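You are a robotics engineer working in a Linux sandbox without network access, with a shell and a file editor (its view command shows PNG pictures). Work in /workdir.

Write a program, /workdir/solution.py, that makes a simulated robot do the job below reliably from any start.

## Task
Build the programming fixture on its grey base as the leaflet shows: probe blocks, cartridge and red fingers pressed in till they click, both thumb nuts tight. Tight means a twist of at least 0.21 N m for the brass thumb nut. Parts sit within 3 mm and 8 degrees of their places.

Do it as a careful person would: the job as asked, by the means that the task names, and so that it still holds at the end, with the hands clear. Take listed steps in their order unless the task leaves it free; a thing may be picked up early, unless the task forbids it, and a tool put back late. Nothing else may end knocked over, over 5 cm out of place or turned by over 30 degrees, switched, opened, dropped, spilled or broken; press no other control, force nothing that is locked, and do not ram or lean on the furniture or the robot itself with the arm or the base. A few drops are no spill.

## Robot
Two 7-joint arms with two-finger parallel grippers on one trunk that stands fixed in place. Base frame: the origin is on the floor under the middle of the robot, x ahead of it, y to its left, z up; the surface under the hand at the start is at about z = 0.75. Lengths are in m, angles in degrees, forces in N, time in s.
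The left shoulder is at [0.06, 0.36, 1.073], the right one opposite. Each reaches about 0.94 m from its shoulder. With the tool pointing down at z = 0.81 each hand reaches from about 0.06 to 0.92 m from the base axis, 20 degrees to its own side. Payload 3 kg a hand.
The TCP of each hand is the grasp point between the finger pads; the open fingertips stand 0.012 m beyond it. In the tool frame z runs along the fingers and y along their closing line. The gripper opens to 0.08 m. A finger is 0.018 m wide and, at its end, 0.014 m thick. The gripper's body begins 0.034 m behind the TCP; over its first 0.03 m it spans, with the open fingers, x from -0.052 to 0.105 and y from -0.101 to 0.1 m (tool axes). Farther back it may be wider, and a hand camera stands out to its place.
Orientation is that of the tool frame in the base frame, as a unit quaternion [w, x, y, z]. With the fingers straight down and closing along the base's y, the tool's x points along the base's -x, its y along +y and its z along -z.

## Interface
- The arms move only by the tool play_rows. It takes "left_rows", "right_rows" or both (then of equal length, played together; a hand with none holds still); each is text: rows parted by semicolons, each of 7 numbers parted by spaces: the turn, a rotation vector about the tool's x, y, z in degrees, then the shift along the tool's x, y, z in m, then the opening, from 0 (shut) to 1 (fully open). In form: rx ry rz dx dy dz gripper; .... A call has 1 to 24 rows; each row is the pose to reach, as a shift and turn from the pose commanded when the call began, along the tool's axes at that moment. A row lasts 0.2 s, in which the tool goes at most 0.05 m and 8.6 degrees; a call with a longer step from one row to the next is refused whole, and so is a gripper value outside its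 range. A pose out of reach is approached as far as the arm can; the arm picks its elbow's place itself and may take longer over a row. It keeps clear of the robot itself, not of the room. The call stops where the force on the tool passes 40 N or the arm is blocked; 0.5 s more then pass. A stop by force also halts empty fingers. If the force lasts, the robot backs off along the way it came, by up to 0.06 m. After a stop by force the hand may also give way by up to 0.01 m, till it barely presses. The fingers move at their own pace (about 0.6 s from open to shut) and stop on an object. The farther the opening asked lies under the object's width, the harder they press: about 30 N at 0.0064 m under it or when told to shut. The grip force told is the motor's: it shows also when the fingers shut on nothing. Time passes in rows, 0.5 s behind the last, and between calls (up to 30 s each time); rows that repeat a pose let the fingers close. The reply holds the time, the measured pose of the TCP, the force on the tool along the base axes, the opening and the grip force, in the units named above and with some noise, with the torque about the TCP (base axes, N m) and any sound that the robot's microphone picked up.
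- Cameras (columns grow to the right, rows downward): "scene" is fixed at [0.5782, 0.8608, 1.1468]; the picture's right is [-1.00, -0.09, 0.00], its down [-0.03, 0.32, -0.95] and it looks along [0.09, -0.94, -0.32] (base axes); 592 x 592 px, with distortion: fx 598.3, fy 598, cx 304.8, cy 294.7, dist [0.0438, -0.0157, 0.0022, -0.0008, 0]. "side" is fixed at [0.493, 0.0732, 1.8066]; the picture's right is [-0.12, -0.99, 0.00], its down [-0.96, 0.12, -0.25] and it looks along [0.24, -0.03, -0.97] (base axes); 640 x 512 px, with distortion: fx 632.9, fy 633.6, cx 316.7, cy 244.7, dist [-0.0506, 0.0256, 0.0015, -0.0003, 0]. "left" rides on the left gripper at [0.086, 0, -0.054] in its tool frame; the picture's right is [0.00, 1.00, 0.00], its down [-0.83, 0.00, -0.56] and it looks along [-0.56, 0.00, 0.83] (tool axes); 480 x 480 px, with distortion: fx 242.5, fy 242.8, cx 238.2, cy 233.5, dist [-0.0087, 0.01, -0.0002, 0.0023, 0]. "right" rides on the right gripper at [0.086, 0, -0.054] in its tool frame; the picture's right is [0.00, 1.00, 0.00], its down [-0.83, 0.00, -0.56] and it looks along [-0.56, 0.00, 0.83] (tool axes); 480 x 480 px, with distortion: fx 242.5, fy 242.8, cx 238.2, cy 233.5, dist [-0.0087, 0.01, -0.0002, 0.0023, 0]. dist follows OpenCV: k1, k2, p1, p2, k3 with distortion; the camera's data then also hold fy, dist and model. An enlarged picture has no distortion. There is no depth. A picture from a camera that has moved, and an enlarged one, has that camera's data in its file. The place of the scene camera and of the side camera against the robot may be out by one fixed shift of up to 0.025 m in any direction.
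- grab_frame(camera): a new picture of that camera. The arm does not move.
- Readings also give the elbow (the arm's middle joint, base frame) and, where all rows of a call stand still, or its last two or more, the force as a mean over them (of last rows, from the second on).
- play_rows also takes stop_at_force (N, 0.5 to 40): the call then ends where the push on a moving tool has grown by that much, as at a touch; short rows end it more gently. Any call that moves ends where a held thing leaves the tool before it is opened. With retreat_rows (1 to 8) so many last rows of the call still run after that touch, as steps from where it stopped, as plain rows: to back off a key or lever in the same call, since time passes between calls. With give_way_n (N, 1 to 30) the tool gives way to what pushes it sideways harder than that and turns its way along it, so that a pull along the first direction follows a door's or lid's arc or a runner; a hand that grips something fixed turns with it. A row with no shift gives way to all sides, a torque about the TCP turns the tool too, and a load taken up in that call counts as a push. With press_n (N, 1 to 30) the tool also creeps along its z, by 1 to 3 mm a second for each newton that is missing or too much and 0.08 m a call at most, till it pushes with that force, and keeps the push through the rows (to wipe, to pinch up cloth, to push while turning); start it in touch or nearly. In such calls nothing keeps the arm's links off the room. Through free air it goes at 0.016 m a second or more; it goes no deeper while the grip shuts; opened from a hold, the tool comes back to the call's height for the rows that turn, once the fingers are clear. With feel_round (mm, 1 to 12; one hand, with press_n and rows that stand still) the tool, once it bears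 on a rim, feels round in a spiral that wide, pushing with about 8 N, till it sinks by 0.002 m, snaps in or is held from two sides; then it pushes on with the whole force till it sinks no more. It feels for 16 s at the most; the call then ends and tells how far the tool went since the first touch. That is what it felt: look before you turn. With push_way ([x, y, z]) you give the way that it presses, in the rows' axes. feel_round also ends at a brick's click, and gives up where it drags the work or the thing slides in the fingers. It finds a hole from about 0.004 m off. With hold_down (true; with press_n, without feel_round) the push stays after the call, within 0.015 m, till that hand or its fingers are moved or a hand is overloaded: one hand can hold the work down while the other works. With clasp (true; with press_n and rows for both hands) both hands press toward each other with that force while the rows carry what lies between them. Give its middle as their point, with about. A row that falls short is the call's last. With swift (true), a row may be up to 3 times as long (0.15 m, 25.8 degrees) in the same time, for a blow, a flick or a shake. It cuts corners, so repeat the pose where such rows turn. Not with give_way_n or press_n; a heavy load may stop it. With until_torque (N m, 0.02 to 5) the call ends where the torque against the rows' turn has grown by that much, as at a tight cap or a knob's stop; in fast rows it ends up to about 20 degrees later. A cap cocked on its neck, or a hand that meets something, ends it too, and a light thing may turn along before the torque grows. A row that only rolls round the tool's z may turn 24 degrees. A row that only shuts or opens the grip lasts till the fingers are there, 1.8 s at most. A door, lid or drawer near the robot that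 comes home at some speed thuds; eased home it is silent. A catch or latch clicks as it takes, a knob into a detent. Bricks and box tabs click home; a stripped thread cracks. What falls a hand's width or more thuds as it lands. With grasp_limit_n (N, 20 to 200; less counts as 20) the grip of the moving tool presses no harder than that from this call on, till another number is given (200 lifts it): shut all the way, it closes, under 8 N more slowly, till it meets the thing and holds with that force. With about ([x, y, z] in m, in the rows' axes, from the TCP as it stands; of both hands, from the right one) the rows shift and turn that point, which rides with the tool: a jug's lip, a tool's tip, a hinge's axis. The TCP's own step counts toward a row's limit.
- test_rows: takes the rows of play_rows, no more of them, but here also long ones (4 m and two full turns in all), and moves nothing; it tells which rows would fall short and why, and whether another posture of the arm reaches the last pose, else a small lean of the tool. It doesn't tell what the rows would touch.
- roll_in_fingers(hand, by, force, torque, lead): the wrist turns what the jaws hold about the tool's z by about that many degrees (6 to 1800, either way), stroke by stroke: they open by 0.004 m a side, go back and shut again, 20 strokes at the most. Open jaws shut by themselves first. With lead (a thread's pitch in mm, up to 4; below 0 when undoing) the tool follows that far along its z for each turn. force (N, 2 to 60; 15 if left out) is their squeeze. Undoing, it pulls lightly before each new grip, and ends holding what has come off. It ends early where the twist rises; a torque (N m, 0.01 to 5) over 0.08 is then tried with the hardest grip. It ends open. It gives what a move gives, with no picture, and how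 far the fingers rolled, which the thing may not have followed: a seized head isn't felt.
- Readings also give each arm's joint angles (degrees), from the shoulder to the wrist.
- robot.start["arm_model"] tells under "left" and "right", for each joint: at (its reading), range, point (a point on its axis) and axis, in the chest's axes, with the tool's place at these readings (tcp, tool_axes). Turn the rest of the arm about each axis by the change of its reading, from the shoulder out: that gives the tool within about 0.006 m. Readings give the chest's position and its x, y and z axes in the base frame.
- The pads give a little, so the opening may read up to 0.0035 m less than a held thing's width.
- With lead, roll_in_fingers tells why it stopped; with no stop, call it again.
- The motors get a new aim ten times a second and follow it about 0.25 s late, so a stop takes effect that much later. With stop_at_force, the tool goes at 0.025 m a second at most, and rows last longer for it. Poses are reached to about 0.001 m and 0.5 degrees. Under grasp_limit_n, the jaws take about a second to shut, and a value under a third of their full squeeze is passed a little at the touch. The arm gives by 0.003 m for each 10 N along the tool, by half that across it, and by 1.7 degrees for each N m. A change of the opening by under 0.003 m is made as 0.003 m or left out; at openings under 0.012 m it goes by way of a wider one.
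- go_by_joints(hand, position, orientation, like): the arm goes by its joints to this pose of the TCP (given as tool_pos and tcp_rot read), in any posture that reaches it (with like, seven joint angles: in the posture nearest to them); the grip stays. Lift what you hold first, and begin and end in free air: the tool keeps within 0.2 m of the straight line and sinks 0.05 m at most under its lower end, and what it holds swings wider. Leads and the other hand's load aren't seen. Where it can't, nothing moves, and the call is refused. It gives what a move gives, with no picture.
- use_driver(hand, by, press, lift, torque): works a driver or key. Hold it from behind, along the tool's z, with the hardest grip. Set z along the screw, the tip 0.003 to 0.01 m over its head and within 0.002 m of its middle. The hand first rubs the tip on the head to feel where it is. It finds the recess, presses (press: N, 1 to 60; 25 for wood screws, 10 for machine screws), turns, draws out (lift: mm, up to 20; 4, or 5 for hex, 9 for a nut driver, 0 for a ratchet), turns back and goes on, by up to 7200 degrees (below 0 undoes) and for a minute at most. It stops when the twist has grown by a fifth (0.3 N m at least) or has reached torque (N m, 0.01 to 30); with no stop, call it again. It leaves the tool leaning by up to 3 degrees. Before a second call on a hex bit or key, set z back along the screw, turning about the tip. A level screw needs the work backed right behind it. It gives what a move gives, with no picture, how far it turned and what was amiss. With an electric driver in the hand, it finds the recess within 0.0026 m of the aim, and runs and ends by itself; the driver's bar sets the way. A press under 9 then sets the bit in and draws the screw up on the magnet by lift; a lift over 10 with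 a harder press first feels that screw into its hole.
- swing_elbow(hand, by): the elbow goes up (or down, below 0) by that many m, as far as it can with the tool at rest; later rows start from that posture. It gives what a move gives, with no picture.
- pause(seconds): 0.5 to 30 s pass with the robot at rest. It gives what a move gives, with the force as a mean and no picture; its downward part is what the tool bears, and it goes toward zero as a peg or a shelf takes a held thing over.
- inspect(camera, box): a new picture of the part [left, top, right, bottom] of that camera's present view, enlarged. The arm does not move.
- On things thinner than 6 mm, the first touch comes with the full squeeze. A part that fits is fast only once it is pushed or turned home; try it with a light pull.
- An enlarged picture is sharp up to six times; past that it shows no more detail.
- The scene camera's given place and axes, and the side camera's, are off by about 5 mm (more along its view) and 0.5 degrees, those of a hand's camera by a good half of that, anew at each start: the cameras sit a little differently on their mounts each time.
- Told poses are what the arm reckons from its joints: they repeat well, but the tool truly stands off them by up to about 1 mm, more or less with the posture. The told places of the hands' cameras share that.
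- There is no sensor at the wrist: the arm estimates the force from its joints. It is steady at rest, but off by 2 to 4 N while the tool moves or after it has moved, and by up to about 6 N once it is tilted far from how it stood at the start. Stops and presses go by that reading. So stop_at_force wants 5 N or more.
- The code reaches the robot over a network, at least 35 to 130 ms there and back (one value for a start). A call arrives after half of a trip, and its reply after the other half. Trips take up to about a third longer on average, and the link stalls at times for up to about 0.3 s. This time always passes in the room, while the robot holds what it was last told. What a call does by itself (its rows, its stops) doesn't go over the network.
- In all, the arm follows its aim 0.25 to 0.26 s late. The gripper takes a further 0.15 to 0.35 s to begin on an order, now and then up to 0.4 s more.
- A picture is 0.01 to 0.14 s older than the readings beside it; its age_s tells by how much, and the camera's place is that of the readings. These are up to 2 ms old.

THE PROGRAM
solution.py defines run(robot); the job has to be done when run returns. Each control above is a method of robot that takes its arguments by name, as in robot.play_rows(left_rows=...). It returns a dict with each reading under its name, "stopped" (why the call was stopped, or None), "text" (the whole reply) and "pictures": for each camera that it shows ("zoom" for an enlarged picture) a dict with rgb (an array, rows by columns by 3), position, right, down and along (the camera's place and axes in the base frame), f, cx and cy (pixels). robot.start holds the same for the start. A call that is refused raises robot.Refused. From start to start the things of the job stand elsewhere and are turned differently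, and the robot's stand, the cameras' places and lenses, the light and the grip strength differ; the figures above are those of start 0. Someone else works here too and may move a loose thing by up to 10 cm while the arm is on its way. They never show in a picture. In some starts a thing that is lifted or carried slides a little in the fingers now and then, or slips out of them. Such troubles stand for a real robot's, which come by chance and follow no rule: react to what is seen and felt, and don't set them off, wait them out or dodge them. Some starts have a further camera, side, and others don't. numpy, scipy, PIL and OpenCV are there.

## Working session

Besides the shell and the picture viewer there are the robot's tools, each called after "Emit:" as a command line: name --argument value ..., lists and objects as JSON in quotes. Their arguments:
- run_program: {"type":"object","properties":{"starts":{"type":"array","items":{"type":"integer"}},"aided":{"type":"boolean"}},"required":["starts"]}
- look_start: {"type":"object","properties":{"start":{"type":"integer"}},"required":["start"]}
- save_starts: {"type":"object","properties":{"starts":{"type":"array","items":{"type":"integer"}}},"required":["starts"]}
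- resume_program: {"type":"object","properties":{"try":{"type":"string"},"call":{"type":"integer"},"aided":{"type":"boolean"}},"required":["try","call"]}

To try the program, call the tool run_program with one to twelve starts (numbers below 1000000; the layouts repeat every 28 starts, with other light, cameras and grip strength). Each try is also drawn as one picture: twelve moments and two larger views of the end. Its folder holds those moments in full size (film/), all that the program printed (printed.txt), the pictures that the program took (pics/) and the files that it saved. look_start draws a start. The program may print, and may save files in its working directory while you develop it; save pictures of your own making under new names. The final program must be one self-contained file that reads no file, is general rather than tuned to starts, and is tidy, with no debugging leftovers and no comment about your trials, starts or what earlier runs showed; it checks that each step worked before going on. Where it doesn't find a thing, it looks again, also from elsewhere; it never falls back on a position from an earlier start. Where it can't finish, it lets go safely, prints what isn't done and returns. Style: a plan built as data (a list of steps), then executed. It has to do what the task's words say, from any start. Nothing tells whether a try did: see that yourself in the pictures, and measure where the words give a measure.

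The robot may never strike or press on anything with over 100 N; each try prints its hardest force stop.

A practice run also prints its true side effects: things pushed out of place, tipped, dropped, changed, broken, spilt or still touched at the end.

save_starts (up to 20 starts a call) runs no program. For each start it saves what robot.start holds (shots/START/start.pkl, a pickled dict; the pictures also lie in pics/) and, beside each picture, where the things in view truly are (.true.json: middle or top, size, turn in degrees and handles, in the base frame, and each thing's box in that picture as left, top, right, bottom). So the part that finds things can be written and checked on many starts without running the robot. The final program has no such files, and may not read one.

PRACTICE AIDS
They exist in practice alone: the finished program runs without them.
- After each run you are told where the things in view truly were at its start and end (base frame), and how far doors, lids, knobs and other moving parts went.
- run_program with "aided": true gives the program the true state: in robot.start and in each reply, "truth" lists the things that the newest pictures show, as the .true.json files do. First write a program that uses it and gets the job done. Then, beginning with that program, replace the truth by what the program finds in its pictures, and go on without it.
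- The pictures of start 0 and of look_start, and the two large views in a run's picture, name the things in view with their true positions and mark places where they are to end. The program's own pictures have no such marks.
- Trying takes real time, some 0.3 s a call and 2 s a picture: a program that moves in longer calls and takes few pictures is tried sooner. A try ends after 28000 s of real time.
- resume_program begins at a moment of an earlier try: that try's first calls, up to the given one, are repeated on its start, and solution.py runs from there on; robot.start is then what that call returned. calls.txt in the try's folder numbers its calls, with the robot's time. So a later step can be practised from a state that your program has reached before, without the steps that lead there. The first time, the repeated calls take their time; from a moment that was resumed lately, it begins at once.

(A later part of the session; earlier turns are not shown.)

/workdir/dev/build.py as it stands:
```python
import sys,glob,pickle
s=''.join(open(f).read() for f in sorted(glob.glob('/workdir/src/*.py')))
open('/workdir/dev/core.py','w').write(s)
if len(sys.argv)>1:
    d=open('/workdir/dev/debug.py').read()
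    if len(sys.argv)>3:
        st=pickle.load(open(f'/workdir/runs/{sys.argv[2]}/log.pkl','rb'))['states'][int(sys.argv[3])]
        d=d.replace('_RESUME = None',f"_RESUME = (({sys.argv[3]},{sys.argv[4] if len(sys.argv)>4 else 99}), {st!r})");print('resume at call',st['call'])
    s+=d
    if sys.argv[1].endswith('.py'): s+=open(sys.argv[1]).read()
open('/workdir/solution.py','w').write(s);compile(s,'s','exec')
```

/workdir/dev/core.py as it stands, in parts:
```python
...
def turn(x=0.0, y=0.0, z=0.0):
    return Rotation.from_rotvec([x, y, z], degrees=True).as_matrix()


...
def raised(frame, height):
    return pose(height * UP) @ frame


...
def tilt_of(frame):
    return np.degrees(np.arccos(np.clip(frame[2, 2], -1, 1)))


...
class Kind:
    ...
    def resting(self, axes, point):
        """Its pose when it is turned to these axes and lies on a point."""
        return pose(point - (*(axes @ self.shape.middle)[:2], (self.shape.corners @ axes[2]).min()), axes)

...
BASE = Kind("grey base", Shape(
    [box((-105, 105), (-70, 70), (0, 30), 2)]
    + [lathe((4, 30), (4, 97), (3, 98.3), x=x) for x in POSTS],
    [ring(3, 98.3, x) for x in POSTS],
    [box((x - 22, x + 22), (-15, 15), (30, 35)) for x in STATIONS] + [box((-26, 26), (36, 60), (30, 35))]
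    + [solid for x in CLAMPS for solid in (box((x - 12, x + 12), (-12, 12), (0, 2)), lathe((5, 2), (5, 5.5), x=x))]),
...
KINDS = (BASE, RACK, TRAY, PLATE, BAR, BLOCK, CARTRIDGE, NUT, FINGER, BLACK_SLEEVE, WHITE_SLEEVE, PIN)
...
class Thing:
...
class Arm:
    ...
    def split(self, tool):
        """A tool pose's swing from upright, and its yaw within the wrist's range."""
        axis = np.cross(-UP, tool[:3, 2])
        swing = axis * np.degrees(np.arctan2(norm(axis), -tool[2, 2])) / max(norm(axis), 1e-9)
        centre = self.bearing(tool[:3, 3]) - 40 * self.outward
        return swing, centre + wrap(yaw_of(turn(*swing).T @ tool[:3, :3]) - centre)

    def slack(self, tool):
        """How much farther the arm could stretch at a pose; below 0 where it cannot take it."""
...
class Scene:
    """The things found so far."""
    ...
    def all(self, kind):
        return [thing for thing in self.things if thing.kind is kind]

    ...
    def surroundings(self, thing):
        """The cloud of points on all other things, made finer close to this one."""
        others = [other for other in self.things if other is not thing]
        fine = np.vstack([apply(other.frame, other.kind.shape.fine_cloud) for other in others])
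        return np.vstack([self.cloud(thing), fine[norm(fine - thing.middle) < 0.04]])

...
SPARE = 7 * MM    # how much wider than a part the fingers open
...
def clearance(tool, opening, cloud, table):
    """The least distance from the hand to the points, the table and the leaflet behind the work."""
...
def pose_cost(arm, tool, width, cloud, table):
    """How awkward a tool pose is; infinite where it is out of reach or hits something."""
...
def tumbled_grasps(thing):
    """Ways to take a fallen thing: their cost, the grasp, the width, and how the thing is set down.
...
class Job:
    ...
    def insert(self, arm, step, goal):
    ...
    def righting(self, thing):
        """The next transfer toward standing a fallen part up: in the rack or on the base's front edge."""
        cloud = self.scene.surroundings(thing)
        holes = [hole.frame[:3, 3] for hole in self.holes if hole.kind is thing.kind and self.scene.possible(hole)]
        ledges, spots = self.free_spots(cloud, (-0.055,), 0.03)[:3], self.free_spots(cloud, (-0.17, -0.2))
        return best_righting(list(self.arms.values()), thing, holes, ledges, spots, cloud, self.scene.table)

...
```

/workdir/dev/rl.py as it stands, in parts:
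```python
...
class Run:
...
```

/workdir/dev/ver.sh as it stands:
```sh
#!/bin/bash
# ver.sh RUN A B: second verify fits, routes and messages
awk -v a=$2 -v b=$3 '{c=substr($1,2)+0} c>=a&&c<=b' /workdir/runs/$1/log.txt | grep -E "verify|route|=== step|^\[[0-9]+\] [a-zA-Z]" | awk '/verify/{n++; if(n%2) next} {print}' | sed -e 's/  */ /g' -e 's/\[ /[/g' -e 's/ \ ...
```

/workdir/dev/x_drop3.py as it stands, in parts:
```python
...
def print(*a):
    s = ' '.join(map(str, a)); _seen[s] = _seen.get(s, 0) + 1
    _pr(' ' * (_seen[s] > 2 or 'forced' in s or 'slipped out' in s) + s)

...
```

Emit:
run_program --starts '[104,105,106,107,108,109,110,111,112,113]' --aided true

```text
start 104: the program ran to its end; ended at 854 s after 830 calls; force stops 0; side effects: none; picture: runs/051_start104/film.png
truly, at the start (base frame, m): cream nest plate middle [0.649, 0.386, 0.769], turned -89.0 degrees; orange pressure bar middle [0.754, 0.387, 0.77], turned -89.0 degrees; short white sleeve middle [0.843, 0.466, 0.761], turned -89.0 degrees; long black sleeve middle [0.843, 0.414, 0.766], turned -89.0 degrees; short white sleeve middle [0.844, 0.362, 0.761], turned -89.0 degrees; long black sleeve middle [0.844, 0.31, 0.766], turned -89.0 degrees; steel locating pin middle [0.886, -0.17, 0.782], turned -104.0 degrees; steel locating pin middle [0.877, -0.209, 0.782], turned -104.0 degrees; steel locating pin middle [0.867, -0.248, 0.782], turned -104.0 degrees; steel locating pin middle [0.857, -0.286, 0.782], turned -104.0 degrees; brown probe block middle [0.665, -0.096, 0.762], turned -75.0 degrees; red pressure finger middle [0.847, -0.325, 0.773], turned -104.0 degrees; brass thumb nut middle [0.566, -0.149, 0.757], turned -92.0 degrees; brown probe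 block middle [0.652, -0.172, 0.762], turned -76.0 degrees; red pressure finger middle [0.838, -0.364, 0.773], turned -104.0 degrees; brass thumb nut middle [0.574, -0.264, 0.757], turned -92.0 degrees
truly, at the end (base frame, m): cream nest plate middle [0.77, 0.039, 0.797], turned 90.0 degrees; orange pressure bar middle [0.754, 0.387, 0.77], turned -89.0 degrees; short white sleeve middle [0.77, -0.042, 0.787], turned -136.0 degrees; long black sleeve middle [0.843, 0.414, 0.766], turned -89.0 degrees; short white sleeve middle [0.77, 0.122, 0.787], turned -96.0 degrees; long black sleeve middle [0.844, 0.31, 0.766], turned -89.0 degrees; steel locating pin middle [0.791, -0.002, 0.802], turned -149.0 degrees; steel locating pin middle [0.79, 0.062, 0.802], turned 141.0 degrees; steel locating pin middle [0.75, 0.08, 0.802], turned -98.0 degrees; steel locating pin middle [0.751, 0.016, 0.802], turned -112.0 degrees; brown probe block middle [0.77, 0.072, 0.792], turned -90.0 degrees; red pressure finger middle [0.847, -0.325, 0.773], turned -104.0 degrees; brass thumb nut middle [0.566, -0.149, 0.757], turned -92.0 degrees; brown probe block middle [0.77, 0.008, 0.792], turned -90.0 degrees; red pressure finger middle [0.838, -0.364, 0.773], turned -104.0 degrees; brass thumb nut middle [0.574, -0.264, 0.757], turned -92.0 degrees
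[538] DROP locating pin [ 874. -209.  810.]
[693] DROP locating pin [ 810. -203.  835.]
real 995

start 105: the program ran to its end; ended at 2360 s after 2120 calls; force stops 0; side effects: none; picture: runs/051_start105/film.png
truly, at the start (base frame, m): cream nest plate middle [0.653, 0.387, 0.769], turned -117.0 degrees; orange pressure bar middle [0.747, 0.34, 0.77], turned -117.0 degrees; short white sleeve middle [0.862, 0.369, 0.761], turned -117.0 degrees; long black sleeve middle [0.839, 0.322, 0.766], turned -117.0 degrees; short white sleeve middle [0.815, 0.276, 0.761], turned -117.0 degrees; long black sleeve middle [0.792, 0.23, 0.766], turned -117.0 degrees; steel locating pin middle [0.854, -0.197, 0.782], turned -94.0 degrees; steel locating pin middle [0.851, -0.237, 0.782], turned -94.0 degrees; steel locating pin middle [0.848, -0.277, 0.782], turned -94.0 degrees; steel locating pin middle [0.846, -0.317, 0.782], turned -94.0 degrees; brown probe block middle [0.678, -0.174, 0.762], turned -77.0 degrees; red pressure finger middle [0.843, -0.357, 0.773], turned -94.0 degrees; brass thumb nut middle [0.621, -0.186, 0.757], turned -80.0 degrees; brown probe block middle [0.689, -0.231, 0.762], turned -107.0 degrees; red pressure finger middle [0.84, -0.397, 0.773], turned -94.0 degrees; brass thumb nut middle [0.572, -0.18, 0.757], turned -93.0 degrees
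truly, at the end (base frame, m): cream nest plate middle [0.77, 0.04, 0.797], turned 90.0 degrees; orange pressure bar middle [0.747, 0.34, 0.77], turned -117.0 degrees; short white sleeve middle [0.77, -0.042, 0.787], turned -137.0 degrees; long black sleeve middle [0.839, 0.322, 0.766], turned -117.0 degrees; short white sleeve middle [0.77, 0.122, 0.787], turned -167.0 degrees; long black sleeve middle [0.792, 0.23, 0.766], turned -117.0 degrees; steel locating pin middle [0.604, -0.154, 0.755], turned -58.0 degrees; steel locating pin middle [0.75, 0.017, 0.802], turned -176.0 degrees; steel locating pin middle [0.79, -0.001, 0.802], turned -87.0 degrees; steel locating pin middle [0.904, -0.034, 0.755], turned -79.0 degrees; brown probe block middle [0.77, 0.072, 0.792], turned -90.0 degrees; red pressure finger middle [0.843, -0.357, 0.773], turned -94.0 degrees; brass thumb nut middle [0.621, -0.186, 0.757], turned -80.0 degrees; brown probe block middle [0.587, -0.143, 0.762], turned 47.0 degrees; red pressure finger middle [0.84, -0.397, 0.773], turned -94.0 degrees; brass thumb nut middle [0.572, -0.18, 0.757], turned -93.0 degrees
[560] DROP locating pin [795. -33. 884.]
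[735] a locating pin has left its hole
[736] a locating pin has left its hole
[1374] the fingers met something on their way to the locating pin
[1395] the fingers met something on their way to the locating pin
[1412] no hand can get at the locating pin
[1481] the locating pin is no longer where it was
[1504] the locating pin is no longer where it was
[2120] not done: locating pin at (41, 20, -2) mm on the nest plate
[2120] not done: locating pin at (23, -20, -2) mm on the nest plate
real 2508

start 106: the program ran to its end; ended at 913 s after 849 calls; force stops 0; side effects: none; picture: runs/051_start106/film.png
truly, at the start (base frame, m): cream nest plate middle [0.593, 0.334, 0.769], turned -91.0 degrees; orange pressure bar middle [0.698, 0.331, 0.77], turned -91.0 degrees; short white sleeve middle [0.79, 0.407, 0.761], turned -91.0 degrees; long black sleeve middle [0.789, 0.355, 0.766], turned -91.0 degrees; short white sleeve middle [0.788, 0.303, 0.761], turned -91.0 degrees; long black sleeve middle [0.787, 0.251, 0.766], turned -91.0 degrees; steel locating pin middle [0.852, -0.153, 0.782], turned -89.0 degrees; steel locating pin middle [0.853, -0.193, 0.782], turned -89.0 degrees; steel locating pin middle [0.854, -0.233, 0.782], turned -89.0 degrees; steel locating pin middle [0.855, -0.273, 0.782], turned -89.0 degrees; brown probe block middle [0.762, -0.158, 0.762], turned -70.0 degrees; red pressure finger middle [0.856, -0.313, 0.773], turned -89.0 degrees; brass thumb nut middle [0.657, -0.129, 0.757], turned -84.0 degrees; brown probe block middle [0.758, -0.213, 0.762], turned -93.0 degrees; red pressure finger middle [0.857, -0.353, 0.773], turned -89.0 degrees; brass thumb nut middle [0.657, -0.265, 0.757], turned -77.0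 degrees
truly, at the end (base frame, m): cream nest plate middle [0.771, 0.039, 0.797], turned -90.0 degrees; orange pressure bar middle [0.698, 0.331, 0.77], turned -91.0 degrees; short white sleeve middle [0.77, 0.122, 0.787], turned -109.0 degrees; long black sleeve middle [0.789, 0.355, 0.766], turned -91.0 degrees; short white sleeve middle [0.77, -0.042, 0.787], turned -124.0 degrees; long black sleeve middle [0.787, 0.251, 0.766], turned -91.0 degrees; steel locating pin middle [0.751, 0.08, 0.802], turned -93.0 degrees; steel locating pin middle [0.791, -0.002, 0.802], turned -136.0 degrees; steel locating pin middle [0.791, 0.062, 0.802], turned -78.0 degrees; steel locating pin middle [0.751, 0.016, 0.802], turned -80.0 degrees; brown probe block middle [0.77, 0.008, 0.792], turned 90.0 degrees; red pressure finger middle [0.856, -0.312, 0.773], turned -89.0 degrees; brass thumb nut middle [0.657, -0.129, 0.757], turned -84.0 degrees; brown probe block middle [0.77, 0.072, 0.792], turned -90.0 degrees; red pressure finger middle [0.857, -0.352, 0.773], turned -89.0 degrees; brass thumb nut middle [0.657, -0.265, 0.757], turned -77.0 degrees
[554] DROP locating pin [796. -81. 883.]
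[699] DROP locating pin [ 809. -121.  789.]
real 1059

start 107: the program ran to its end; ended at 1369 s after 1553 calls; force stops 0; side effects: none; picture: runs/051_start107/film.png
truly, at the start (base frame, m): cream nest plate middle [0.665, 0.364, 0.769], turned -116.0 degrees; orange pressure bar middle [0.759, 0.318, 0.77], turned -116.0 degrees; short white sleeve middle [0.874, 0.35, 0.761], turned -116.0 degrees; long black sleeve middle [0.852, 0.303, 0.766], turned -116.0 degrees; short white sleeve middle [0.829, 0.256, 0.761], turned -116.0 degrees; long black sleeve middle [0.807, 0.209, 0.766], turned -116.0 degrees; steel locating pin middle [0.81, -0.161, 0.782], turned -76.0 degrees; steel locating pin middle [0.819, -0.2, 0.782], turned -76.0 degrees; steel locating pin middle [0.828, -0.239, 0.782], turned -76.0 degrees; steel locating pin middle [0.838, -0.278, 0.782], turned -76.0 degrees; brown probe block middle [0.726, -0.123, 0.762], turned -71.0 degrees; red pressure finger middle [0.847, -0.316, 0.773], turned -76.0 degrees; brass thumb nut middle [0.656, -0.14, 0.757], turned -75.0 degrees; brown probe block middle [0.706, -0.25, 0.762], turned -72.0 degrees; red pressure finger middle [0.856, -0.355, 0.773], turned -76.0 degrees; brass thumb nut middle [0.584, -0.272, 0.757], turned -72.0 degrees
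truly, at the end (base frame, m): cream nest plate middle [0.77, 0.04, 0.797], turned 90.0 degrees; orange pressure bar middle [0.759, 0.318, 0.77], turned -116.0 degrees; short white sleeve middle [0.771, -0.042, 0.787], turned -145.0 degrees; long black sleeve middle [0.852, 0.303, 0.766], turned -116.0 degrees; short white sleeve middle [0.77, 0.122, 0.787], turned -140.0 degrees; long black sleeve middle [0.807, 0.209, 0.766], turned -116.0 degrees; steel locating pin middle [0.79, -0.001, 0.802], turned -135.0 degrees; steel locating pin middle [0.75, 0.081, 0.802], turned -77.0 degrees; steel locating pin middle [0.75, 0.017, 0.802], turned -53.0 degrees; steel locating pin middle [0.804, -0.016, 0.785], turned -45.0 degrees; brown probe block middle [0.77, 0.072, 0.792], turned -90.0 degrees; red pressure finger middle [0.847, -0.316, 0.773], turned -76.0 degrees; brass thumb nut middle [0.656, -0.14, 0.757], turned -75.0 degrees; brown probe block middle [0.77, 0.008, 0.792], turned 91.0 degrees; red pressure finger middle [0.856, -0.355, 0.773], turned -76.0 degrees; brass thumb nut middle [0.584, -0.272, 0.757], turned -72.0 degrees
[574] DROP locating pin [786.   1. 884.]
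[1015] no hand can get at the locating pin
[1356] the locating pin is no longer where it was
[1448] the locating pin is no longer where it was
[1541] no hand can get at the locating pin
[1553] not done: locating pin at (23, -20, -2) mm on the nest plate
real 1815

start 108: the program ran to its end; ended at 2973 s after 3747 calls; force stops 0; side effects: none; picture: runs/051_start108/film.png
truly, at the start (base frame, m): cream nest plate middle [0.642, 0.369, 0.769], turned -99.0 degrees; orange pressure bar middle [0.746, 0.353, 0.77], turned -99.0 degrees; short white sleeve middle [0.847, 0.416, 0.761], turned -99.0 degrees; long black sleeve middle [0.839, 0.365, 0.766], turned -99.0 degrees; short white sleeve middle [0.831, 0.313, 0.761], turned -99.0 degrees; long black sleeve middle [0.823, 0.262, 0.766], turned -99.0 degrees; steel locating pin middle [0.823, -0.178, 0.782], turned -89.0 degrees; steel locating pin middle [0.824, -0.218, 0.782], turned -89.0 degrees; steel locating pin middle [0.825, -0.258, 0.782], turned -89.0 degrees; steel locating pin middle [0.826, -0.298, 0.782], turned -89.0 degrees; brown probe block middle [0.66, -0.166, 0.762], turned -74.0 degrees; red pressure finger middle [0.827, -0.338, 0.773], turned -89.0 degrees; brass thumb nut middle [0.636, -0.107, 0.757], turned -117.0 degrees; brown probe block middle [0.745, -0.219, 0.762], turned -120.0 degrees; red pressure finger middle [0.828, -0.378, 0.773], turned -89.0 degrees; brass thumb nut middle [0.619, -0.226, 0.757], turned -102.0 degrees
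truly, at the end (base frame, m): cream nest plate middle [0.771, 0.04, 0.797], turned 90.0 degrees; orange pressure bar middle [0.746, 0.353, 0.77], turned -99.0 degrees; short white sleeve middle [0.77, -0.042, 0.787], turned -116.0 degrees; long black sleeve middle [0.839, 0.365, 0.766], turned -99.0 degrees; short white sleeve middle [0.771, 0.122, 0.787], turned -114.0 degrees; long black sleeve middle [0.823, 0.262, 0.766], turned -99.0 degrees; steel locating pin middle [0.75, 0.081, 0.802], turned -107.0 degrees; steel locating pin middle [0.799, 0.037, 0.785], turned -160.0 degrees; steel locating pin middle [0.751, 0.018, 0.802], turned -16.0 degrees; steel locating pin middle [0.795, 0.053, 0.785], turned 125.0 degrees; brown probe block middle [0.77, 0.072, 0.792], turned -90.0 degrees; red pressure finger middle [0.827, -0.338, 0.773], turned -89.0 degrees; brass thumb nut middle [0.636, -0.107, 0.757], turned -117.0 degrees; brown probe block middle [0.77, 0.008, 0.792], turned -90.0 degrees; red pressure finger middle [0.828, -0.378, 0.773], turned -89.0 degrees; brass thumb nut middle [0.619, -0.226, 0.757], turned -102.0 degrees
[459] the right arm stopped: stopped in row 6 (right hand): the held thing left the tool; the commanded pose is now the measured one
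[619] DROP locating pin [ 824. -299.  812.]
[709] DROP locating pin [788. -41. 885.]
[765] the fingers missed the locating pin
[823] the fingers missed the locating pin
[1190] a locating pin has left its hole
[1191] a locating pin has left its hole
[1827] the left arm stopped: stopped in row 9 (left hand): the held thing left the tool; the commanded pose is now the measured one
[1832] the left arm stopped: out of reach
[2043] no hand can get at the locating pin
[2467] no hand can get at the locating pin
[3747] not done: locating pin at (-41, -20, -2) mm on the nest plate
[3747] not done: locating pin at (23, -20, -2) mm on the nest plate
real 3681

start 109: the program ran to its end; ended at 958 s after 915 calls; force stops 0; side effects: none; picture: runs/051_start109/film.png
truly, at the start (base frame, m): cream nest plate middle [0.655, 0.367, 0.769], turned -79.0 degrees; orange pressure bar middle [0.758, 0.387, 0.77], turned -79.0 degrees; short white sleeve middle [0.831, 0.481, 0.761], turned -79.0 degrees; long black sleeve middle [0.842, 0.43, 0.766], turned -79.0 degrees; short white sleeve middle [0.852, 0.379, 0.761], turned -79.0 degrees; long black sleeve middle [0.862, 0.328, 0.766], turned -79.0 degrees; steel locating pin middle [0.829, -0.162, 0.782], turned -99.0 degrees; steel locating pin middle [0.822, -0.202, 0.782], turned -99.0 degrees; steel locating pin middle [0.816, -0.241, 0.782], turned -99.0 degrees; steel locating pin middle [0.809, -0.281, 0.782], turned -99.0 degrees; brown probe block middle [0.706, -0.159, 0.762], turned -64.0 degrees; red pressure finger middle [0.803, -0.32, 0.773], turned -99.0 degrees; brass thumb nut middle [0.616, -0.15, 0.757], turned -111.0 degrees; brown probe block middle [0.626, -0.219, 0.762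], turned -68.0 degrees; red pressure finger middle [0.796, -0.36, 0.773], turned -99.0 degrees; brass thumb nut middle [0.666, -0.285, 0.757], turned -73.0 degrees
truly, at the end (base frame, m): cream nest plate middle [0.771, 0.04, 0.797], turned -90.0 degrees; orange pressure bar middle [0.758, 0.387, 0.77], turned -79.0 degrees; short white sleeve middle [0.77, 0.122, 0.787], turned -114.0 degrees; long black sleeve middle [0.842, 0.43, 0.766], turned -79.0 degrees; short white sleeve middle [0.77, -0.042, 0.787], turned -124.0 degrees; long black sleeve middle [0.862, 0.328, 0.766], turned -79.0 degrees; steel locating pin middle [0.751, 0.017, 0.802], turned -49.0 degrees; steel locating pin middle [0.79, -0.001, 0.802], turned -147.0 degrees; steel locating pin middle [0.79, 0.063, 0.802], turned -85.0 degrees; steel locating pin middle [0.751, 0.081, 0.802], turned -101.0 degrees; brown probe block middle [0.77, 0.008, 0.792], turned 90.0 degrees; red pressure finger middle [0.803, -0.32, 0.773], turned -99.0 degrees; brass thumb nut middle [0.616, -0.15, 0.757], turned -111.0 degrees; brown probe block middle [0.77, 0.072, 0.792], turned -90.0 degrees; red pressure finger middle [0.796, -0.36, 0.773], turned -99.0 degrees; brass thumb nut middle [0.666, -0.285, 0.757], turned -73.0 degrees
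[566] DROP locating pin [ 827. -164.  812.]
[680] DROP locating pin [ 807. -193.  834.]
real 1093

start 110: the program ran to its end; ended at 1295 s after 1397 calls; force stops 0; side effects: none; picture: runs/051_start110/film.png
truly, at the start (base frame, m): cream nest plate middle [0.64, 0.386, 0.769], turned -92.0 degrees; orange pressure bar middle [0.745, 0.381, 0.77], turned -92.0 degrees; short white sleeve middle [0.838, 0.456, 0.761], turned -92.0 degrees; long black sleeve middle [0.836, 0.404, 0.766], turned -92.0 degrees; short white sleeve middle [0.834, 0.352, 0.761], turned -92.0 degrees; long black sleeve middle [0.832, 0.3, 0.766], turned -92.0 degrees; steel locating pin middle [0.85, -0.114, 0.782], turned -100.0 degrees; steel locating pin middle [0.843, -0.153, 0.782], turned -100.0 degrees; steel locating pin middle [0.836, -0.192, 0.782], turned -100.0 degrees; steel locating pin middle [0.829, -0.232, 0.782], turned -100.0 degrees; brown probe block middle [0.711, -0.189, 0.762], turned -85.0 degrees; red pressure finger middle [0.822, -0.271, 0.773], turned -100.0 degrees; brass thumb nut middle [0.608, -0.074, 0.757], turned -56.0 degrees; brown probe block middle [0.688, -0.271, 0.762], turned -130.0 degrees; red pressure finger middle [0.815, -0.311, 0.773], turned -100.0 degrees; brass thumb nut middle [0.618, -0.193, 0.757], turned -110.0 degrees
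truly, at the end (base frame, m): cream nest plate middle [0.769, 0.04, 0.797], turned 90.0 degrees; orange pressure bar middle [0.745, 0.381, 0.77], turned -92.0 degrees; short white sleeve middle [0.77, -0.042, 0.787], turned -143.0 degrees; long black sleeve middle [0.836, 0.404, 0.766], turned -92.0 degrees; short white sleeve middle [0.77, 0.122, 0.787], turned -110.0 degrees; long black sleeve middle [0.832, 0.3, 0.766], turned -92.0 degrees; steel locating pin middle [0.749, 0.081, 0.802], turned -107.0 degrees; steel locating pin middle [0.789, -0.001, 0.802], turned -95.0 degrees; steel locating pin middle [0.789, 0.063, 0.802], turned -49.0 degrees; steel locating pin middle [0.749, 0.017, 0.802], turned -111.0 degrees; brown probe block middle [0.77, 0.072, 0.792], turned -90.0 degrees; red pressure finger middle [0.822, -0.271, 0.773], turned -100.0 degrees; brass thumb nut middle [0.608, -0.074, 0.757], turned -56.0 degrees; brown probe block middle [0.77, 0.008, 0.792], turned -90.0 degrees; red pressure finger middle [0.815, -0.311, 0.773], turned -100.0 degrees; brass thumb nut middle [0.618, -0.193, 0.757], turned -110.0 degrees
[141] the right arm stopped: stopped in row 4 (right hand): the held thing left the tool; the commanded pose is now the measured one
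[438] DROP locating pin [ 835. -193.  882.]
[779] DROP locating pin [ 711. -162.  847.]
[944] the fingers missed the locating pin
[1265] the locating pin has turned too far in the fingers
real 1566

start 111: the program ran to its end; ended at 3704 s after 5393 calls; force stops 1, the hardest at 40 N; side effects: none; picture: runs/051_start111/film.png
truly, at the start (base frame, m): cream nest plate middle [0.666, 0.348, 0.769], turned -65.0 degrees; orange pressure bar middle [0.761, 0.392, 0.77], turned -65.0 degrees; short white sleeve middle [0.811, 0.5, 0.761], turned -65.0 degrees; long black sleeve middle [0.833, 0.453, 0.766], turned -65.0 degrees; short white sleeve middle [0.854, 0.406, 0.761], turned -65.0 degrees; long black sleeve middle [0.876, 0.359, 0.766], turned -65.0 degrees; steel locating pin middle [0.839, -0.124, 0.782], turned -83.0 degrees; steel locating pin middle [0.843, -0.164, 0.782], turned -83.0 degrees; steel locating pin middle [0.848, -0.203, 0.782], turned -83.0 degrees; steel locating pin middle [0.853, -0.243, 0.782], turned -83.0 degrees; brown probe block middle [0.726, -0.112, 0.762], turned -86.0 degrees; red pressure finger middle [0.858, -0.283, 0.773], turned -83.0 degrees; brass thumb nut middle [0.678, -0.11, 0.757], turned -51.0 degrees; brown probe block middle [0.708, -0.202, 0.762], turned -64.0 degrees; red pressure finger middle [0.862, -0.322, 0.773], turned -83.0 degrees; brass thumb nut middle [0.603, -0.173, 0.757], turned -78.0 degrees
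truly, at the end (base frame, m): cream nest plate middle [0.771, 0.039, 0.797], turned -90.0 degrees; orange pressure bar middle [0.761, 0.392, 0.77], turned -65.0 degrees; short white sleeve middle [0.77, 0.122, 0.787], turned -96.0 degrees; long black sleeve middle [0.833, 0.453, 0.766], turned -65.0 degrees; short white sleeve middle [0.77, -0.042, 0.787], turned -104.0 degrees; long black sleeve middle [0.876, 0.359, 0.766], turned -65.0 degrees; steel locating pin middle [0.751, 0.081, 0.802], turned -80.0 degrees; steel locating pin middle [0.791, -0.002, 0.802], turned -132.0 degrees; steel locating pin middle [0.57, -0.18, 0.754], turned 111.0 degrees; steel locating pin middle [0.79, 0.062, 0.802], turned -71.0 degrees; brown probe block middle [0.77, 0.008, 0.792], turned -91.0 degrees; red pressure finger middle [0.857, -0.283, 0.773], turned -83.0 degrees; brass thumb nut middle [0.678, -0.11, 0.757], turned -51.0 degrees; brown probe block middle [0.77, 0.072, 0.792], turned -90.0 degrees; red pressure finger middle [0.862, -0.322, 0.773], turned -83.0 degrees; brass thumb nut middle [0.603, -0.173, 0.757], turned -78.0 degrees
[200] the probe block is no longer where it was
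[431] DROP locating pin [ 846. -204.  813.]
[712] DROP locating pin [ 733. -216.  806.]
[1045] the locating pin is no longer where it was
[5393] not done: locating pin at (23, -20, -2) mm on the nest plate
real 4868

start 112: the program ran to its end; ended at 940 s after 871 calls; force stops 0; side effects: none; picture: runs/051_start112/film.png
truly, at the start (base frame, m): cream nest plate middle [0.658, 0.295, 0.769], turned -85.0 degrees; orange pressure bar middle [0.763, 0.304, 0.77], turned -85.0 degrees; short white sleeve middle [0.846, 0.39, 0.761], turned -85.0 degrees; long black sleeve middle [0.85, 0.338, 0.766], turned -85.0 degrees; short white sleeve middle [0.855, 0.286, 0.761], turned -85.0 degrees; long black sleeve middle [0.859, 0.234, 0.766], turned -85.0 degrees; steel locating pin middle [0.838, -0.173, 0.782], turned -100.0 degrees; steel locating pin middle [0.831, -0.213, 0.782], turned -100.0 degrees; steel locating pin middle [0.824, -0.252, 0.782], turned -100.0 degrees; steel locating pin middle [0.818, -0.292, 0.782], turned -100.0 degrees; brown probe block middle [0.708, -0.126, 0.762], turned -48.0 degrees; red pressure finger middle [0.811, -0.331, 0.773], turned -100.0 degrees; brass thumb nut middle [0.675, -0.188, 0.757], turned -70.0 degrees; brown probe block middle [0.62, -0.127, 0.762], turned -121.0 degrees; red pressure finger middle [0.804, -0.371, 0.773], turned -100.0 degrees; brass thumb nut middle [0.617, -0.253, 0.757], turned -76.0 degrees
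truly, at the end (base frame, m): cream nest plate middle [0.77, 0.041, 0.797], turned -90.0 degrees; orange pressure bar middle [0.763, 0.304, 0.77], turned -85.0 degrees; short white sleeve middle [0.77, 0.122, 0.787], turned -111.0 degrees; long black sleeve middle [0.85, 0.338, 0.766], turned -85.0 degrees; short white sleeve middle [0.77, -0.042, 0.787], turned -101.0 degrees; long black sleeve middle [0.859, 0.234, 0.766], turned -85.0 degrees; steel locating pin middle [0.75, 0.082, 0.802], turned -127.0 degrees; steel locating pin middle [0.789, 0.064, 0.802], turned -36.0 degrees; steel locating pin middle [0.79, 0.0, 0.802], turned -149.0 degrees; steel locating pin middle [0.75, 0.017, 0.802], turned 8.0 degrees; brown probe block middle [0.77, 0.008, 0.792], turned -90.0 degrees; red pressure finger middle [0.811, -0.331, 0.773], turned -100.0 degrees; brass thumb nut middle [0.675, -0.188, 0.757], turned -70.0 degrees; brown probe block middle [0.77, 0.072, 0.792], turned -90.0 degrees; red pressure finger middle [0.804, -0.371, 0.773], turned -100.0 degrees; brass thumb nut middle [0.617, -0.253, 0.757], turned -76.0 degrees
[430] DROP locating pin [ 828. -213.  812.]
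[609] DROP locating pin [746.  17. 883.]
real 1059

start 113: the program ran to its end; ended at 1329 s after 1385 calls; force stops 0; side effects: none; picture: runs/051_start113/film.png
truly, at the start (base frame, m): cream nest plate middle [0.645, 0.384, 0.769], turned -98.0 degrees; orange pressure bar middle [0.749, 0.369, 0.77], turned -98.0 degrees; short white sleeve middle [0.849, 0.434, 0.761], turned -98.0 degrees; long black sleeve middle [0.841, 0.382, 0.766], turned -98.0 degrees; short white sleeve middle [0.834, 0.331, 0.761], turned -98.0 degrees; long black sleeve middle [0.827, 0.279, 0.766], turned -98.0 degrees; steel locating pin middle [0.876, -0.206, 0.782], turned -104.0 degrees; steel locating pin middle [0.866, -0.245, 0.782], turned -104.0 degrees; steel locating pin middle [0.856, -0.284, 0.782], turned -104.0 degrees; steel locating pin middle [0.846, -0.323, 0.782], turned -104.0 degrees; brown probe block middle [0.719, -0.175, 0.762], turned -61.0 degrees; red pressure finger middle [0.837, -0.362, 0.773], turned -104.0 degrees; brass thumb nut middle [0.643, -0.109, 0.757], turned -117.0 degrees; brown probe block middle [0.746, -0.286, 0.762], turned -97.0 degrees; red pressure finger middle [0.827, -0.401, 0.773], turned -104.0 degrees; brass thumb nut middle [0.641, -0.172, 0.757], turned -118.0 degrees
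truly, at the end (base frame, m): cream nest plate middle [0.77, 0.039, 0.797], turned 90.0 degrees; orange pressure bar middle [0.749, 0.369, 0.77], turned -98.0 degrees; short white sleeve middle [0.77, -0.042, 0.787], turned -112.0 degrees; long black sleeve middle [0.841, 0.382, 0.766], turned -98.0 degrees; short white sleeve middle [0.77, 0.122, 0.787], turned -108.0 degrees; long black sleeve middle [0.827, 0.279, 0.766], turned -98.0 degrees; steel locating pin middle [0.791, -0.002, 0.802], turned -145.0 degrees; steel locating pin middle [0.75, 0.08, 0.802], turned -107.0 degrees; steel locating pin middle [0.79, 0.062, 0.802], turned -88.0 degrees; steel locating pin middle [0.75, 0.016, 0.802], turned -117.0 degrees; brown probe block middle [0.77, 0.008, 0.792], turned 90.0 degrees; red pressure finger middle [0.837, -0.361, 0.773], turned -104.0 degrees; brass thumb nut middle [0.643, -0.109, 0.757], turned -117.0 degrees; brown probe block middle [0.77, 0.072, 0.792], turned -90.0 degrees; red pressure finger middle [0.827, -0.4, 0.773], turned -104.0 degrees; brass thumb nut middle [0.641, -0.172, 0.757], turned -118.0 degrees
[269] the cartridge is no longer where it was
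[602] DROP locating pin [ 855. -284.  811.]
[1018] DROP locating pin [ 863. -290.  911.]
real 1558
```

```bash
cd /workdir && cp -r src dev/src_051; echo --- 111; W=150 dev/ver.sh 051_start111 712 2000 | grep -v -E "fit#.* q[0-5]" | head -24; echo --- 105;  W=150 dev/ver.sh 051_start105 560 2120 | grep -v -E "fit#.* q[0-4]" | head -50
```

```text
--- 111
[712] DROP locating pin [733 -216 806]
[759] fit#465 q64 [772 -79 748] tilt 104 true-err [-18 -77 -53] tilt 0
[847] fit#580 q60 [812 -109 752] tilt 105 true-err [68 101 -2] tilt 90
[1037] route [745 -211 752] right tilt 101 final False goal [560 -183 754] 90 cost 35 width 0 lean -12 yaw 63 -> -160 slack 286 at [-10 0 13]
[1045] the locating pin is no longer where it was
[1138] fit#942 q62 [744 -212 751] tilt 89 true-err [0 -1 -3] tilt 90
[1139] route [744 -212 751] right tilt 89 final False goal [560 -183 754] 90 cost 45 width 0 lean -6 yaw 55 -> -160 slack 269 at [-11 0 14]
[1252] fit#1025 q60 [604 -173 758] tilt 13 true-err [34 6 4] tilt 90
[1257] route [570 -180 752] right tilt 81 final False goal [560 -183 754] 90 cost 32 width 0 lean -12 yaw 23 -> 20 slack 212 at [-10 0 11]
[1366] route [569 -180 754] right tilt 90 final False goal [560 -183 754] 90 cost 31 width 0 lean 0 yaw 20 -> 20 slack 250 at [-8 -1 14]
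[1476] route [571 -179 754] right tilt 90 final False goal [560 -183 754] 90 cost 32 width 0 lean 0 yaw 20 -> 20 slack 250 at [-8 0 14]
[1627] route [569 -180 754] right tilt 89 final False goal [560 -183 754] 90 cost 31 width 0 lean 0 yaw 20 -> 20 slack 250 at [-8 -0 14]
[1729] fit#1400 q79 [569 -180 754] tilt 90 true-err [-0 -0 0] tilt 90
[1730] route [569 -180 754] right tilt 90 final False goal [560 -183 754] 90 cost 31 width 0 lean 0 yaw 20 -> 20 slack 250 at [-8 0 14]
[1839] fit#1483 q79 [569 -180 754] tilt 90 true-err [0 -0 0] tilt 90
[1840] route [569 -180 754] right tilt 90 final False goal [560 -183 754] 90 cost 31 width 0 lean 0 yaw 20 -> 20 slack 250 at [-8 -0 14]
--- 105
[560] DROP locating pin [795 -33 884]
[601] route [764 10 800] left tilt 92 final False goal [591 -144 754] 90 cost 59 width 0 lean 6 yaw -86 -> 50 slack 63 at [-12 3 18]
[670] fit#310 q66 [571 -180 758] tilt 10 true-err [-27 -36 -11] tilt 90
[678] fit#316 q65 [571 -180 757] tilt 7 true-err [-27 -36 -12] tilt 90
[683] route [848 -276 781] right tilt 0 final True goal [790 -1 791] 0 cost 4 width 0 lean 8 yaw 10 -> 20 slack 19 at [0 -0 23]
[735] a locating pin has left its hole
[736] a locating pin has left its hole
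[737] === step 6 locating pin clock 813 real 937
[776] fit#423 q76 [748 15 789] tilt 12 true-err [-41 16 -12] tilt 0
[785] fit#429 q53 [658 101 749] tilt 88 true-err [-0 -0 -5] tilt 90
[793] fit#435 q76 [789 62 789] tilt 5 true-err [-0 63 -12] tilt 0
[877] fit#583 q57 [904 -33 753] tilt 90 true-err [0 0 -1] tilt 90
[942] fit#680 q53 [748 81 790] tilt 6 true-err [-41 82 -12] tilt 0
[972] fit#727 q54 [703 76 757] tilt 99 true-err [44 -25 2] tilt 90
[1137] fit#963 q60 [820 64 781] tilt 97 true-err [30 65 -20] tilt 0
[1150] route [598 -144 769] right tilt 90 final False goal [845 -317 771] 0 cost 2 width 0 lean 42 yaw 48 -> 0 slack 118 at [-11 0 20]
[1212] fit#1021 q92 [574 -164 768] tilt 77 true-err [0 -0 -0] tilt 79
[1213] route [574 -164 768] right tilt 77 final False goal [845 -317 771] 0 cost 3 width 0 lean 36 yaw 37 -> -0 slack 112 at [-9 0 20]
[1245] route [845 -317 781] right tilt 0 final True goal [749 16 791] 0 cost 0 width 0 lean 8 yaw 1 -> -10 slack 41 at [-0 0 23]
[1288] === step 7 locating pin clock 1237 real 1509
[1288] route [659 101 754] right tilt 90 final False goal [591 -144 754] 90 cost 30 width 0 lean 0 yaw -14 -> 20 slack 209 at [-8 -0 14]
[1368] fit#1119 q91 [604 -154 754] tilt 90 true-err [-0 -0 -0] tilt 90
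[1369] route [603 -154 754] right tilt 90 final False goal [591 -144 754] 90 cost 36 width 0 lean -6 yaw 77 -> 65 slack 194 at [-9 0 15]
[1374] the fingers met something on their way to the locating pin
[1388] route [603 -154 754] left tilt 90 final False goal [562 -67 754] 90 cost 41 width 0 lean 12 yaw -13 -> -5 slack 170 at [-9 4 10]
[1395] the fingers met something on their way to the locating pin
[1411] fit#1143 q92 [603 -154 754] tilt 89 true-err [-0 -0 -0] tilt 90
[1412] route none [904 -33 753]
[1412] no hand can get at the locating pin
[1448] route [604 -154 754] right tilt 90 final False goal [846 -317 771] 0 cost 7 width 0 lean 42 yaw 32 -> -0 slack 117 at [-11 0 20]
[1471] fit#1195 q92 [603 -154 754] tilt 90 true-err [-0 -0 -0] tilt 90
[1472] route [603 -154 754] left tilt 90 final False goal [560 -104 754] 90 cost 40 width 0 lean 6 yaw -28 -> -40 slack 128 at [-9 0 14]
[1481] the locating pin is no longer where it was
[1498] route [603 -154 754] left tilt 90 final False goal [560 -104 754] 90 cost 40 width 0 lean 12 yaw -28 -> -40 slack 145 at [-9 1 14]
[1504] the locating pin is no longer where it was
[1518] fit#1221 q89 [603 -154 754] tilt 89 true-err [-0 -0 -0] tilt 90
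[1519] route [603 -154 754] left tilt 90 final False goal [560 -104 754] 90 cost 40 width 0 lean 6 yaw -28 -> -40 slack 129 at [-9 -0 14]
[1545] route [603 -154 754] left tilt 90 final False goal [560 -104 754] 90 cost 40 width 0 lean 6 yaw -28 -> -40 slack 128 at [-9 0 14]
[1570] fit#1251 q94 [603 -154 754] tilt 89 true-err [-0 -0 -0] tilt 90
[1571] route [603 -154 754] left tilt 90 final False goal [560 -104 754] 90 cost 40 width 0 lean 12 yaw -28 -> -40 slack 146 at [-9 1 14]
[1596] route [603 -154 754] left tilt 90 final False goal [560 -104 754] 90 cost 40 width 0 lean 12 yaw -28 -> -40 slack 145 at [-9 1 14]
[1607] === step 9 locating pin clock 1634 real 1885
[1621] fit#1279 q90 [603 -154 754] tilt 89 true-err [-0 -0 -0] tilt 90
[1622] route [603 -154 754] right tilt 90 final False goal [846 -317 771] 0 cost 7 width 0 lean 42 yaw 32 -> 0 slack 117 at [-11 0 20]
[1641] route [604 -154 754] left tilt 90 final False goal [560 -104 754] 90 cost 40 width 0 lean 6 yaw -28 -> -40 slack 128 at [-9 0 14]
[1661] fit#1301 q91 [603 -154 754] tilt 90 true-err [-0 -0 -0] tilt 90
[1662] route [603 -154 754] left tilt 90 final False goal [560 -104 754] 90 cost 41 width 0 lean 6 yaw -28 -> -40 slack 127 at [-9 0 14]
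[1713] route [603 -154 754] left tilt 90 final False goal [560 -104 754] 90 cost 41 width 0 lean 0 yaw -88 -> -100 slack 109 at [-8 -0 14]
[1735] fit#1352 q92 [603 -154 754] tilt 90 true-err [-0 -0 -0] tilt 90
[1736] route [603 -154 754] left tilt 90 final False goal [562 -67 754] 90 cost 41 width 0 lean 18 yaw -28 -> -20 slack 184 at [-10 1 14]
```

```bash
cd /workdir && echo --- 107; W=135 dev/ver.sh 051_start107 574 1560 | grep -v -E "fit#.* q[0-3]" | head -32; echo --- 108;  W=135 dev/ver.sh 051_start108 709 2050 | grep -v -E "fit#" | head -30; python3 dev/build.py; cat > dev/t_111.py <<'EOF'
import sys,os; sys.path.insert(0,'/workdir/dev')
from rl import *
import core,time; from core import *
np.set_printoptions(precision=1,suppress=True,linewidth=170)
K={k.name:k for k in KINDS}
def job(run,c,step):
    R=Run(run); c=min(k for k in R.views if k>c); J=Job.__new__(Job); S=J.scene=Scene(); S.things=[Thing(K[n],T) for n,T in R.views[c]['things']]; S.table=S.all(BASE)[0].frame[2,3]
    J.arms={}
    for side,o in (('right',-1),('left',1)):
        A=J.arms[side]=Arm.__new__(Arm); A.outward=o; A.side=side; A.shoulder=np.array([0.06,0.36*o,1.073])
    J.holes=[Thing(KINDS[a],np.array(b)) for a,b in R.log['states'][step]['holes']]
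    return J,[t for t in S.things if tilt_of(t.frame)>30]
if __name__=='__main__':
    for a in sys.argv[1:]:
        run,c,step=a.split(':'); J,(t,*_)=job(run,int(c),int(step)); t0=time.time(); tr=J.righting(t)
        print(a,t.middle*1e3,round(tr.cost,1),tr.arm.side,tr.goal[:3,3]*1e3,round(tilt_of(tr.goal)),round(time.time()-t0,1),'s')
        cloud=J.scene.surroundings(t); A=J.arms['right']
        for cost,g,w,att in sorted(tumbled_grasps(t),key=lambda o:o[0])[:3]:
            T=t.frame@g; print('  ',round(cost,1),round(tilt_of(att)),T[:3,3]*1e3,'gap',round(clearance(T,w+SPARE,cloud,J.scene.table)*1e3,1),'slack',round(A.slack(T)*1e3),
              [round(min(pose_cost(A,raised(t.kind.resting(turn(z=y)@att,h.frame[:3,3])@g,.004),w,cloud,J.scene.table) for y in range(0,360,20)),1).item() if 0 else round(float(min(pose_cost(A,raised(t.kind.resting(turn(z=y)@att,h.frame[:3,3])@g,.004),w,cloud,J.scene.table) for y in range(0,360,20))),1) for h in J.holes])
EOF
python3 dev/t_111.py 051_start111:1366:9 051_start105:601:8
```

```text
--- 107
[574] DROP locating pin [786 1 884]
[657] fit#339 q69 [789 -1 789] tilt 6 true-err [-14 14 4] tilt 90
[698] fit#403 q81 [787 -1 789] tilt 8 true-err [-16 14 4] tilt 90
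[706] fit#409 q72 [788 62 789] tilt 7 true-err [39 -18 -12] tilt 0
[785] fit#523 q47 [734 197 821] tilt 0 true-err [-14 116 19] tilt 0
[863] fit#644 q59 [813 59 792] tilt 93 true-err [64 -21 -9] tilt 0
[917] fit#708 q60 [820 16 781] tilt 101 true-err [16 32 -3] tilt 90
[951] fit#755 q70 [817 -200 769] tilt 7 true-err [7 -39 -12] tilt 0
[964] route [809 -161 781] right tilt 0 final True goal [788 -1 791] 0 cost 5 width 0 lean 20 yaw 20 -> -40 slack 17 at [0 -2 24]
[1015] === step 9 locating pin clock 955 real 1162
[1015] route none [813 59 792]
[1015] no hand can get at the locating pin
[1083] fit#933 q86 [789 61 789] tilt 7 true-err [39 -19 -12] tilt 0
[1202] fit#1167 q44 [774 -38 800] tilt 78 true-err [-29 -22 15] tilt 90
[1210] fit#1173 q48 [830 56 783] tilt 96 true-err [40 57 -18] tilt 0
[1296] fit#1307 q48 [811 56 785] tilt 92 true-err [21 57 -16] tilt 0
[1333] fit#1362 q75 [817 63 781] tilt 97 true-err [27 64 -20] tilt 0
[1341] fit#1368 q48 [768 161 754] tilt 98 true-err [18 80 -47] tilt 0
[1350] fit#1374 q52 [817 67 783] tilt 102 true-err [67 -13 -18] tilt 0
[1351] route [733 197 822] left tilt 0 final True goal [789 62 791] 0 cost 0 width 0 lean 4 yaw -10 -> -30 slack 32 at [-0 0 22]
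[1356] the locating pin is no longer where it was
[1398] fit#1427 q59 [725 246 763] tilt 3 true-err [-24 165 -38] tilt 0
[1436] fit#1480 q68 [829 253 750] tilt 10 true-err [79 172 -51] tilt 0
[1437] route [829 253 750] left tilt 11 final True goal [789 62 791] 0 cost 62 width 0 lean 24 yaw 42 -> -50 slack 82 at [-2 -1 27]
[1448] the locating pin is no longer where it was
[1489] route [830 253 751] left tilt 12 final True goal [789 62 791] 0 cost 61 width 0 lean 20 yaw 41 -> -40 slack 78 at [-1 -1 27]
[1540] fit#1592 q67 [830 253 750] tilt 12 true-err [80 172 -51] tilt 0
[1541] route none [830 253 750]
[1541] no hand can get at the locating pin
[1553] not done: locating pin at (23, -20, -2) mm on the nest plate
--- 108
[709] DROP locating pin [788 -41 885]
[749] route [765 -2 800] left tilt 89 final False goal [590 -163 754] 90 cost 61 width 0 lean 18 yaw -103 -> -25 slack 95 at [-14 -1 17
[765] the fingers missed the locating pin
[808] route [765 -1 800] left tilt 89 final False goal [590 -163 754] 90 cost 60 width 0 lean 18 yaw -108 -> -25 slack 95 at [-14 -1 17
[823] the fingers missed the locating pin
[990] route [762 6 801] left tilt 94 final False goal [590 -163 754] 90 cost 61 width 0 lean 12 yaw -111 -> -10 slack 69 at [-13 -4 20]
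[1100] route [598 -158 754] right tilt 90 final False goal [826 -299 771] 0 cost 3 width 0 lean 42 yaw 7 -> 0 slack 135 at [-11 0 20]
[1138] route [826 -299 781] right tilt 0 final True goal [790 62 792] 0 cost 4 width 0 lean 20 yaw 3 -> 20 slack 25 at [-2 0 24]
[1190] a locating pin has left its hole
[1191] a locating pin has left its hole
[1193] === step 6 locating pin clock 1176 real 1417
[1642] route [778 22 801] left tilt 101 final False goal [590 -163 754] 90 cost 53 width 0 lean 6 yaw 40 -> -145 slack 54 at [-13 -0 8]
[1720] route [602 -157 754] right tilt 89 final False goal [826 -298 772] 0 cost 8 width 0 lean 48 yaw 35 -> -0 slack 137 at [-11 0 20]
[1754] route [826 -298 782] right tilt 0 final True goal [749 16 792] 0 cost 0 width 0 lean 4 yaw 5 -> -10 slack 31 at [-0 0 22]
[1803] === step 7 locating pin clock 1649 real 2014
[1803] route [676 77 754] left tilt 90 final False goal [590 -163 754] 90 cost 38 width 0 lean 6 yaw 15 -> -40 slack 67 at [-9 1 14]
[1827] the left arm stopped: stopped in row 9 (left hand): the held thing left the tool; the commanded pose is now the measured one
[1832] the left arm stopped: out of reach
[1874] route [621 58 754] right tilt 90 final False goal [826 -299 771] 0 cost 6 width 0 lean 42 yaw -168 -> -0 slack 135 at [-11 0 20]
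[1907] route [826 -299 781] right tilt 0 final True goal [748 81 792] 0 cost 0 width 0 lean 12 yaw 3 -> 0 slack 22 at [-1 0 23]
[1954] === step 8 locating pin clock 1806 real 2186
[2043] route none [973 10 752]
[2043] no hand can get at the locating pin
051_start111:1366:9 [ 569.6 -180.9  754.3] 31.3 right [ 560.9 -183.5  754.7] 90 1.1 s
   2.0 0 [ 579.4 -177.4  765.4] gap -26.0 slack 66 [1.4, 1.5, 2.3, inf]
   2.0 0 [ 579.4 -177.4  765.4] gap 2.3 slack 66 [0.0, 0.0, 0.0, 2.1]
   2.6 0 [ 579.1 -177.5  765.6] gap -15.3 slack 89 [2.0, 2.1, 3.8, inf]
051_start105:601:8 [764.1  10.2 800.4] 59.8 left [ 591.1 -144.3  754.2] 90 4.0 s
   2.0 0 [759.3   0.6 811.1] gap -17.7 slack 105 [1.5, 1.8]
   2.0 0 [759.3   0.6 811.1] gap -17.7 slack -1000 [0.0, 0.0]
   2.6 0 [759.4   0.8 811.4] gap -17.8 slack 101 [1.5, 1.8]
```

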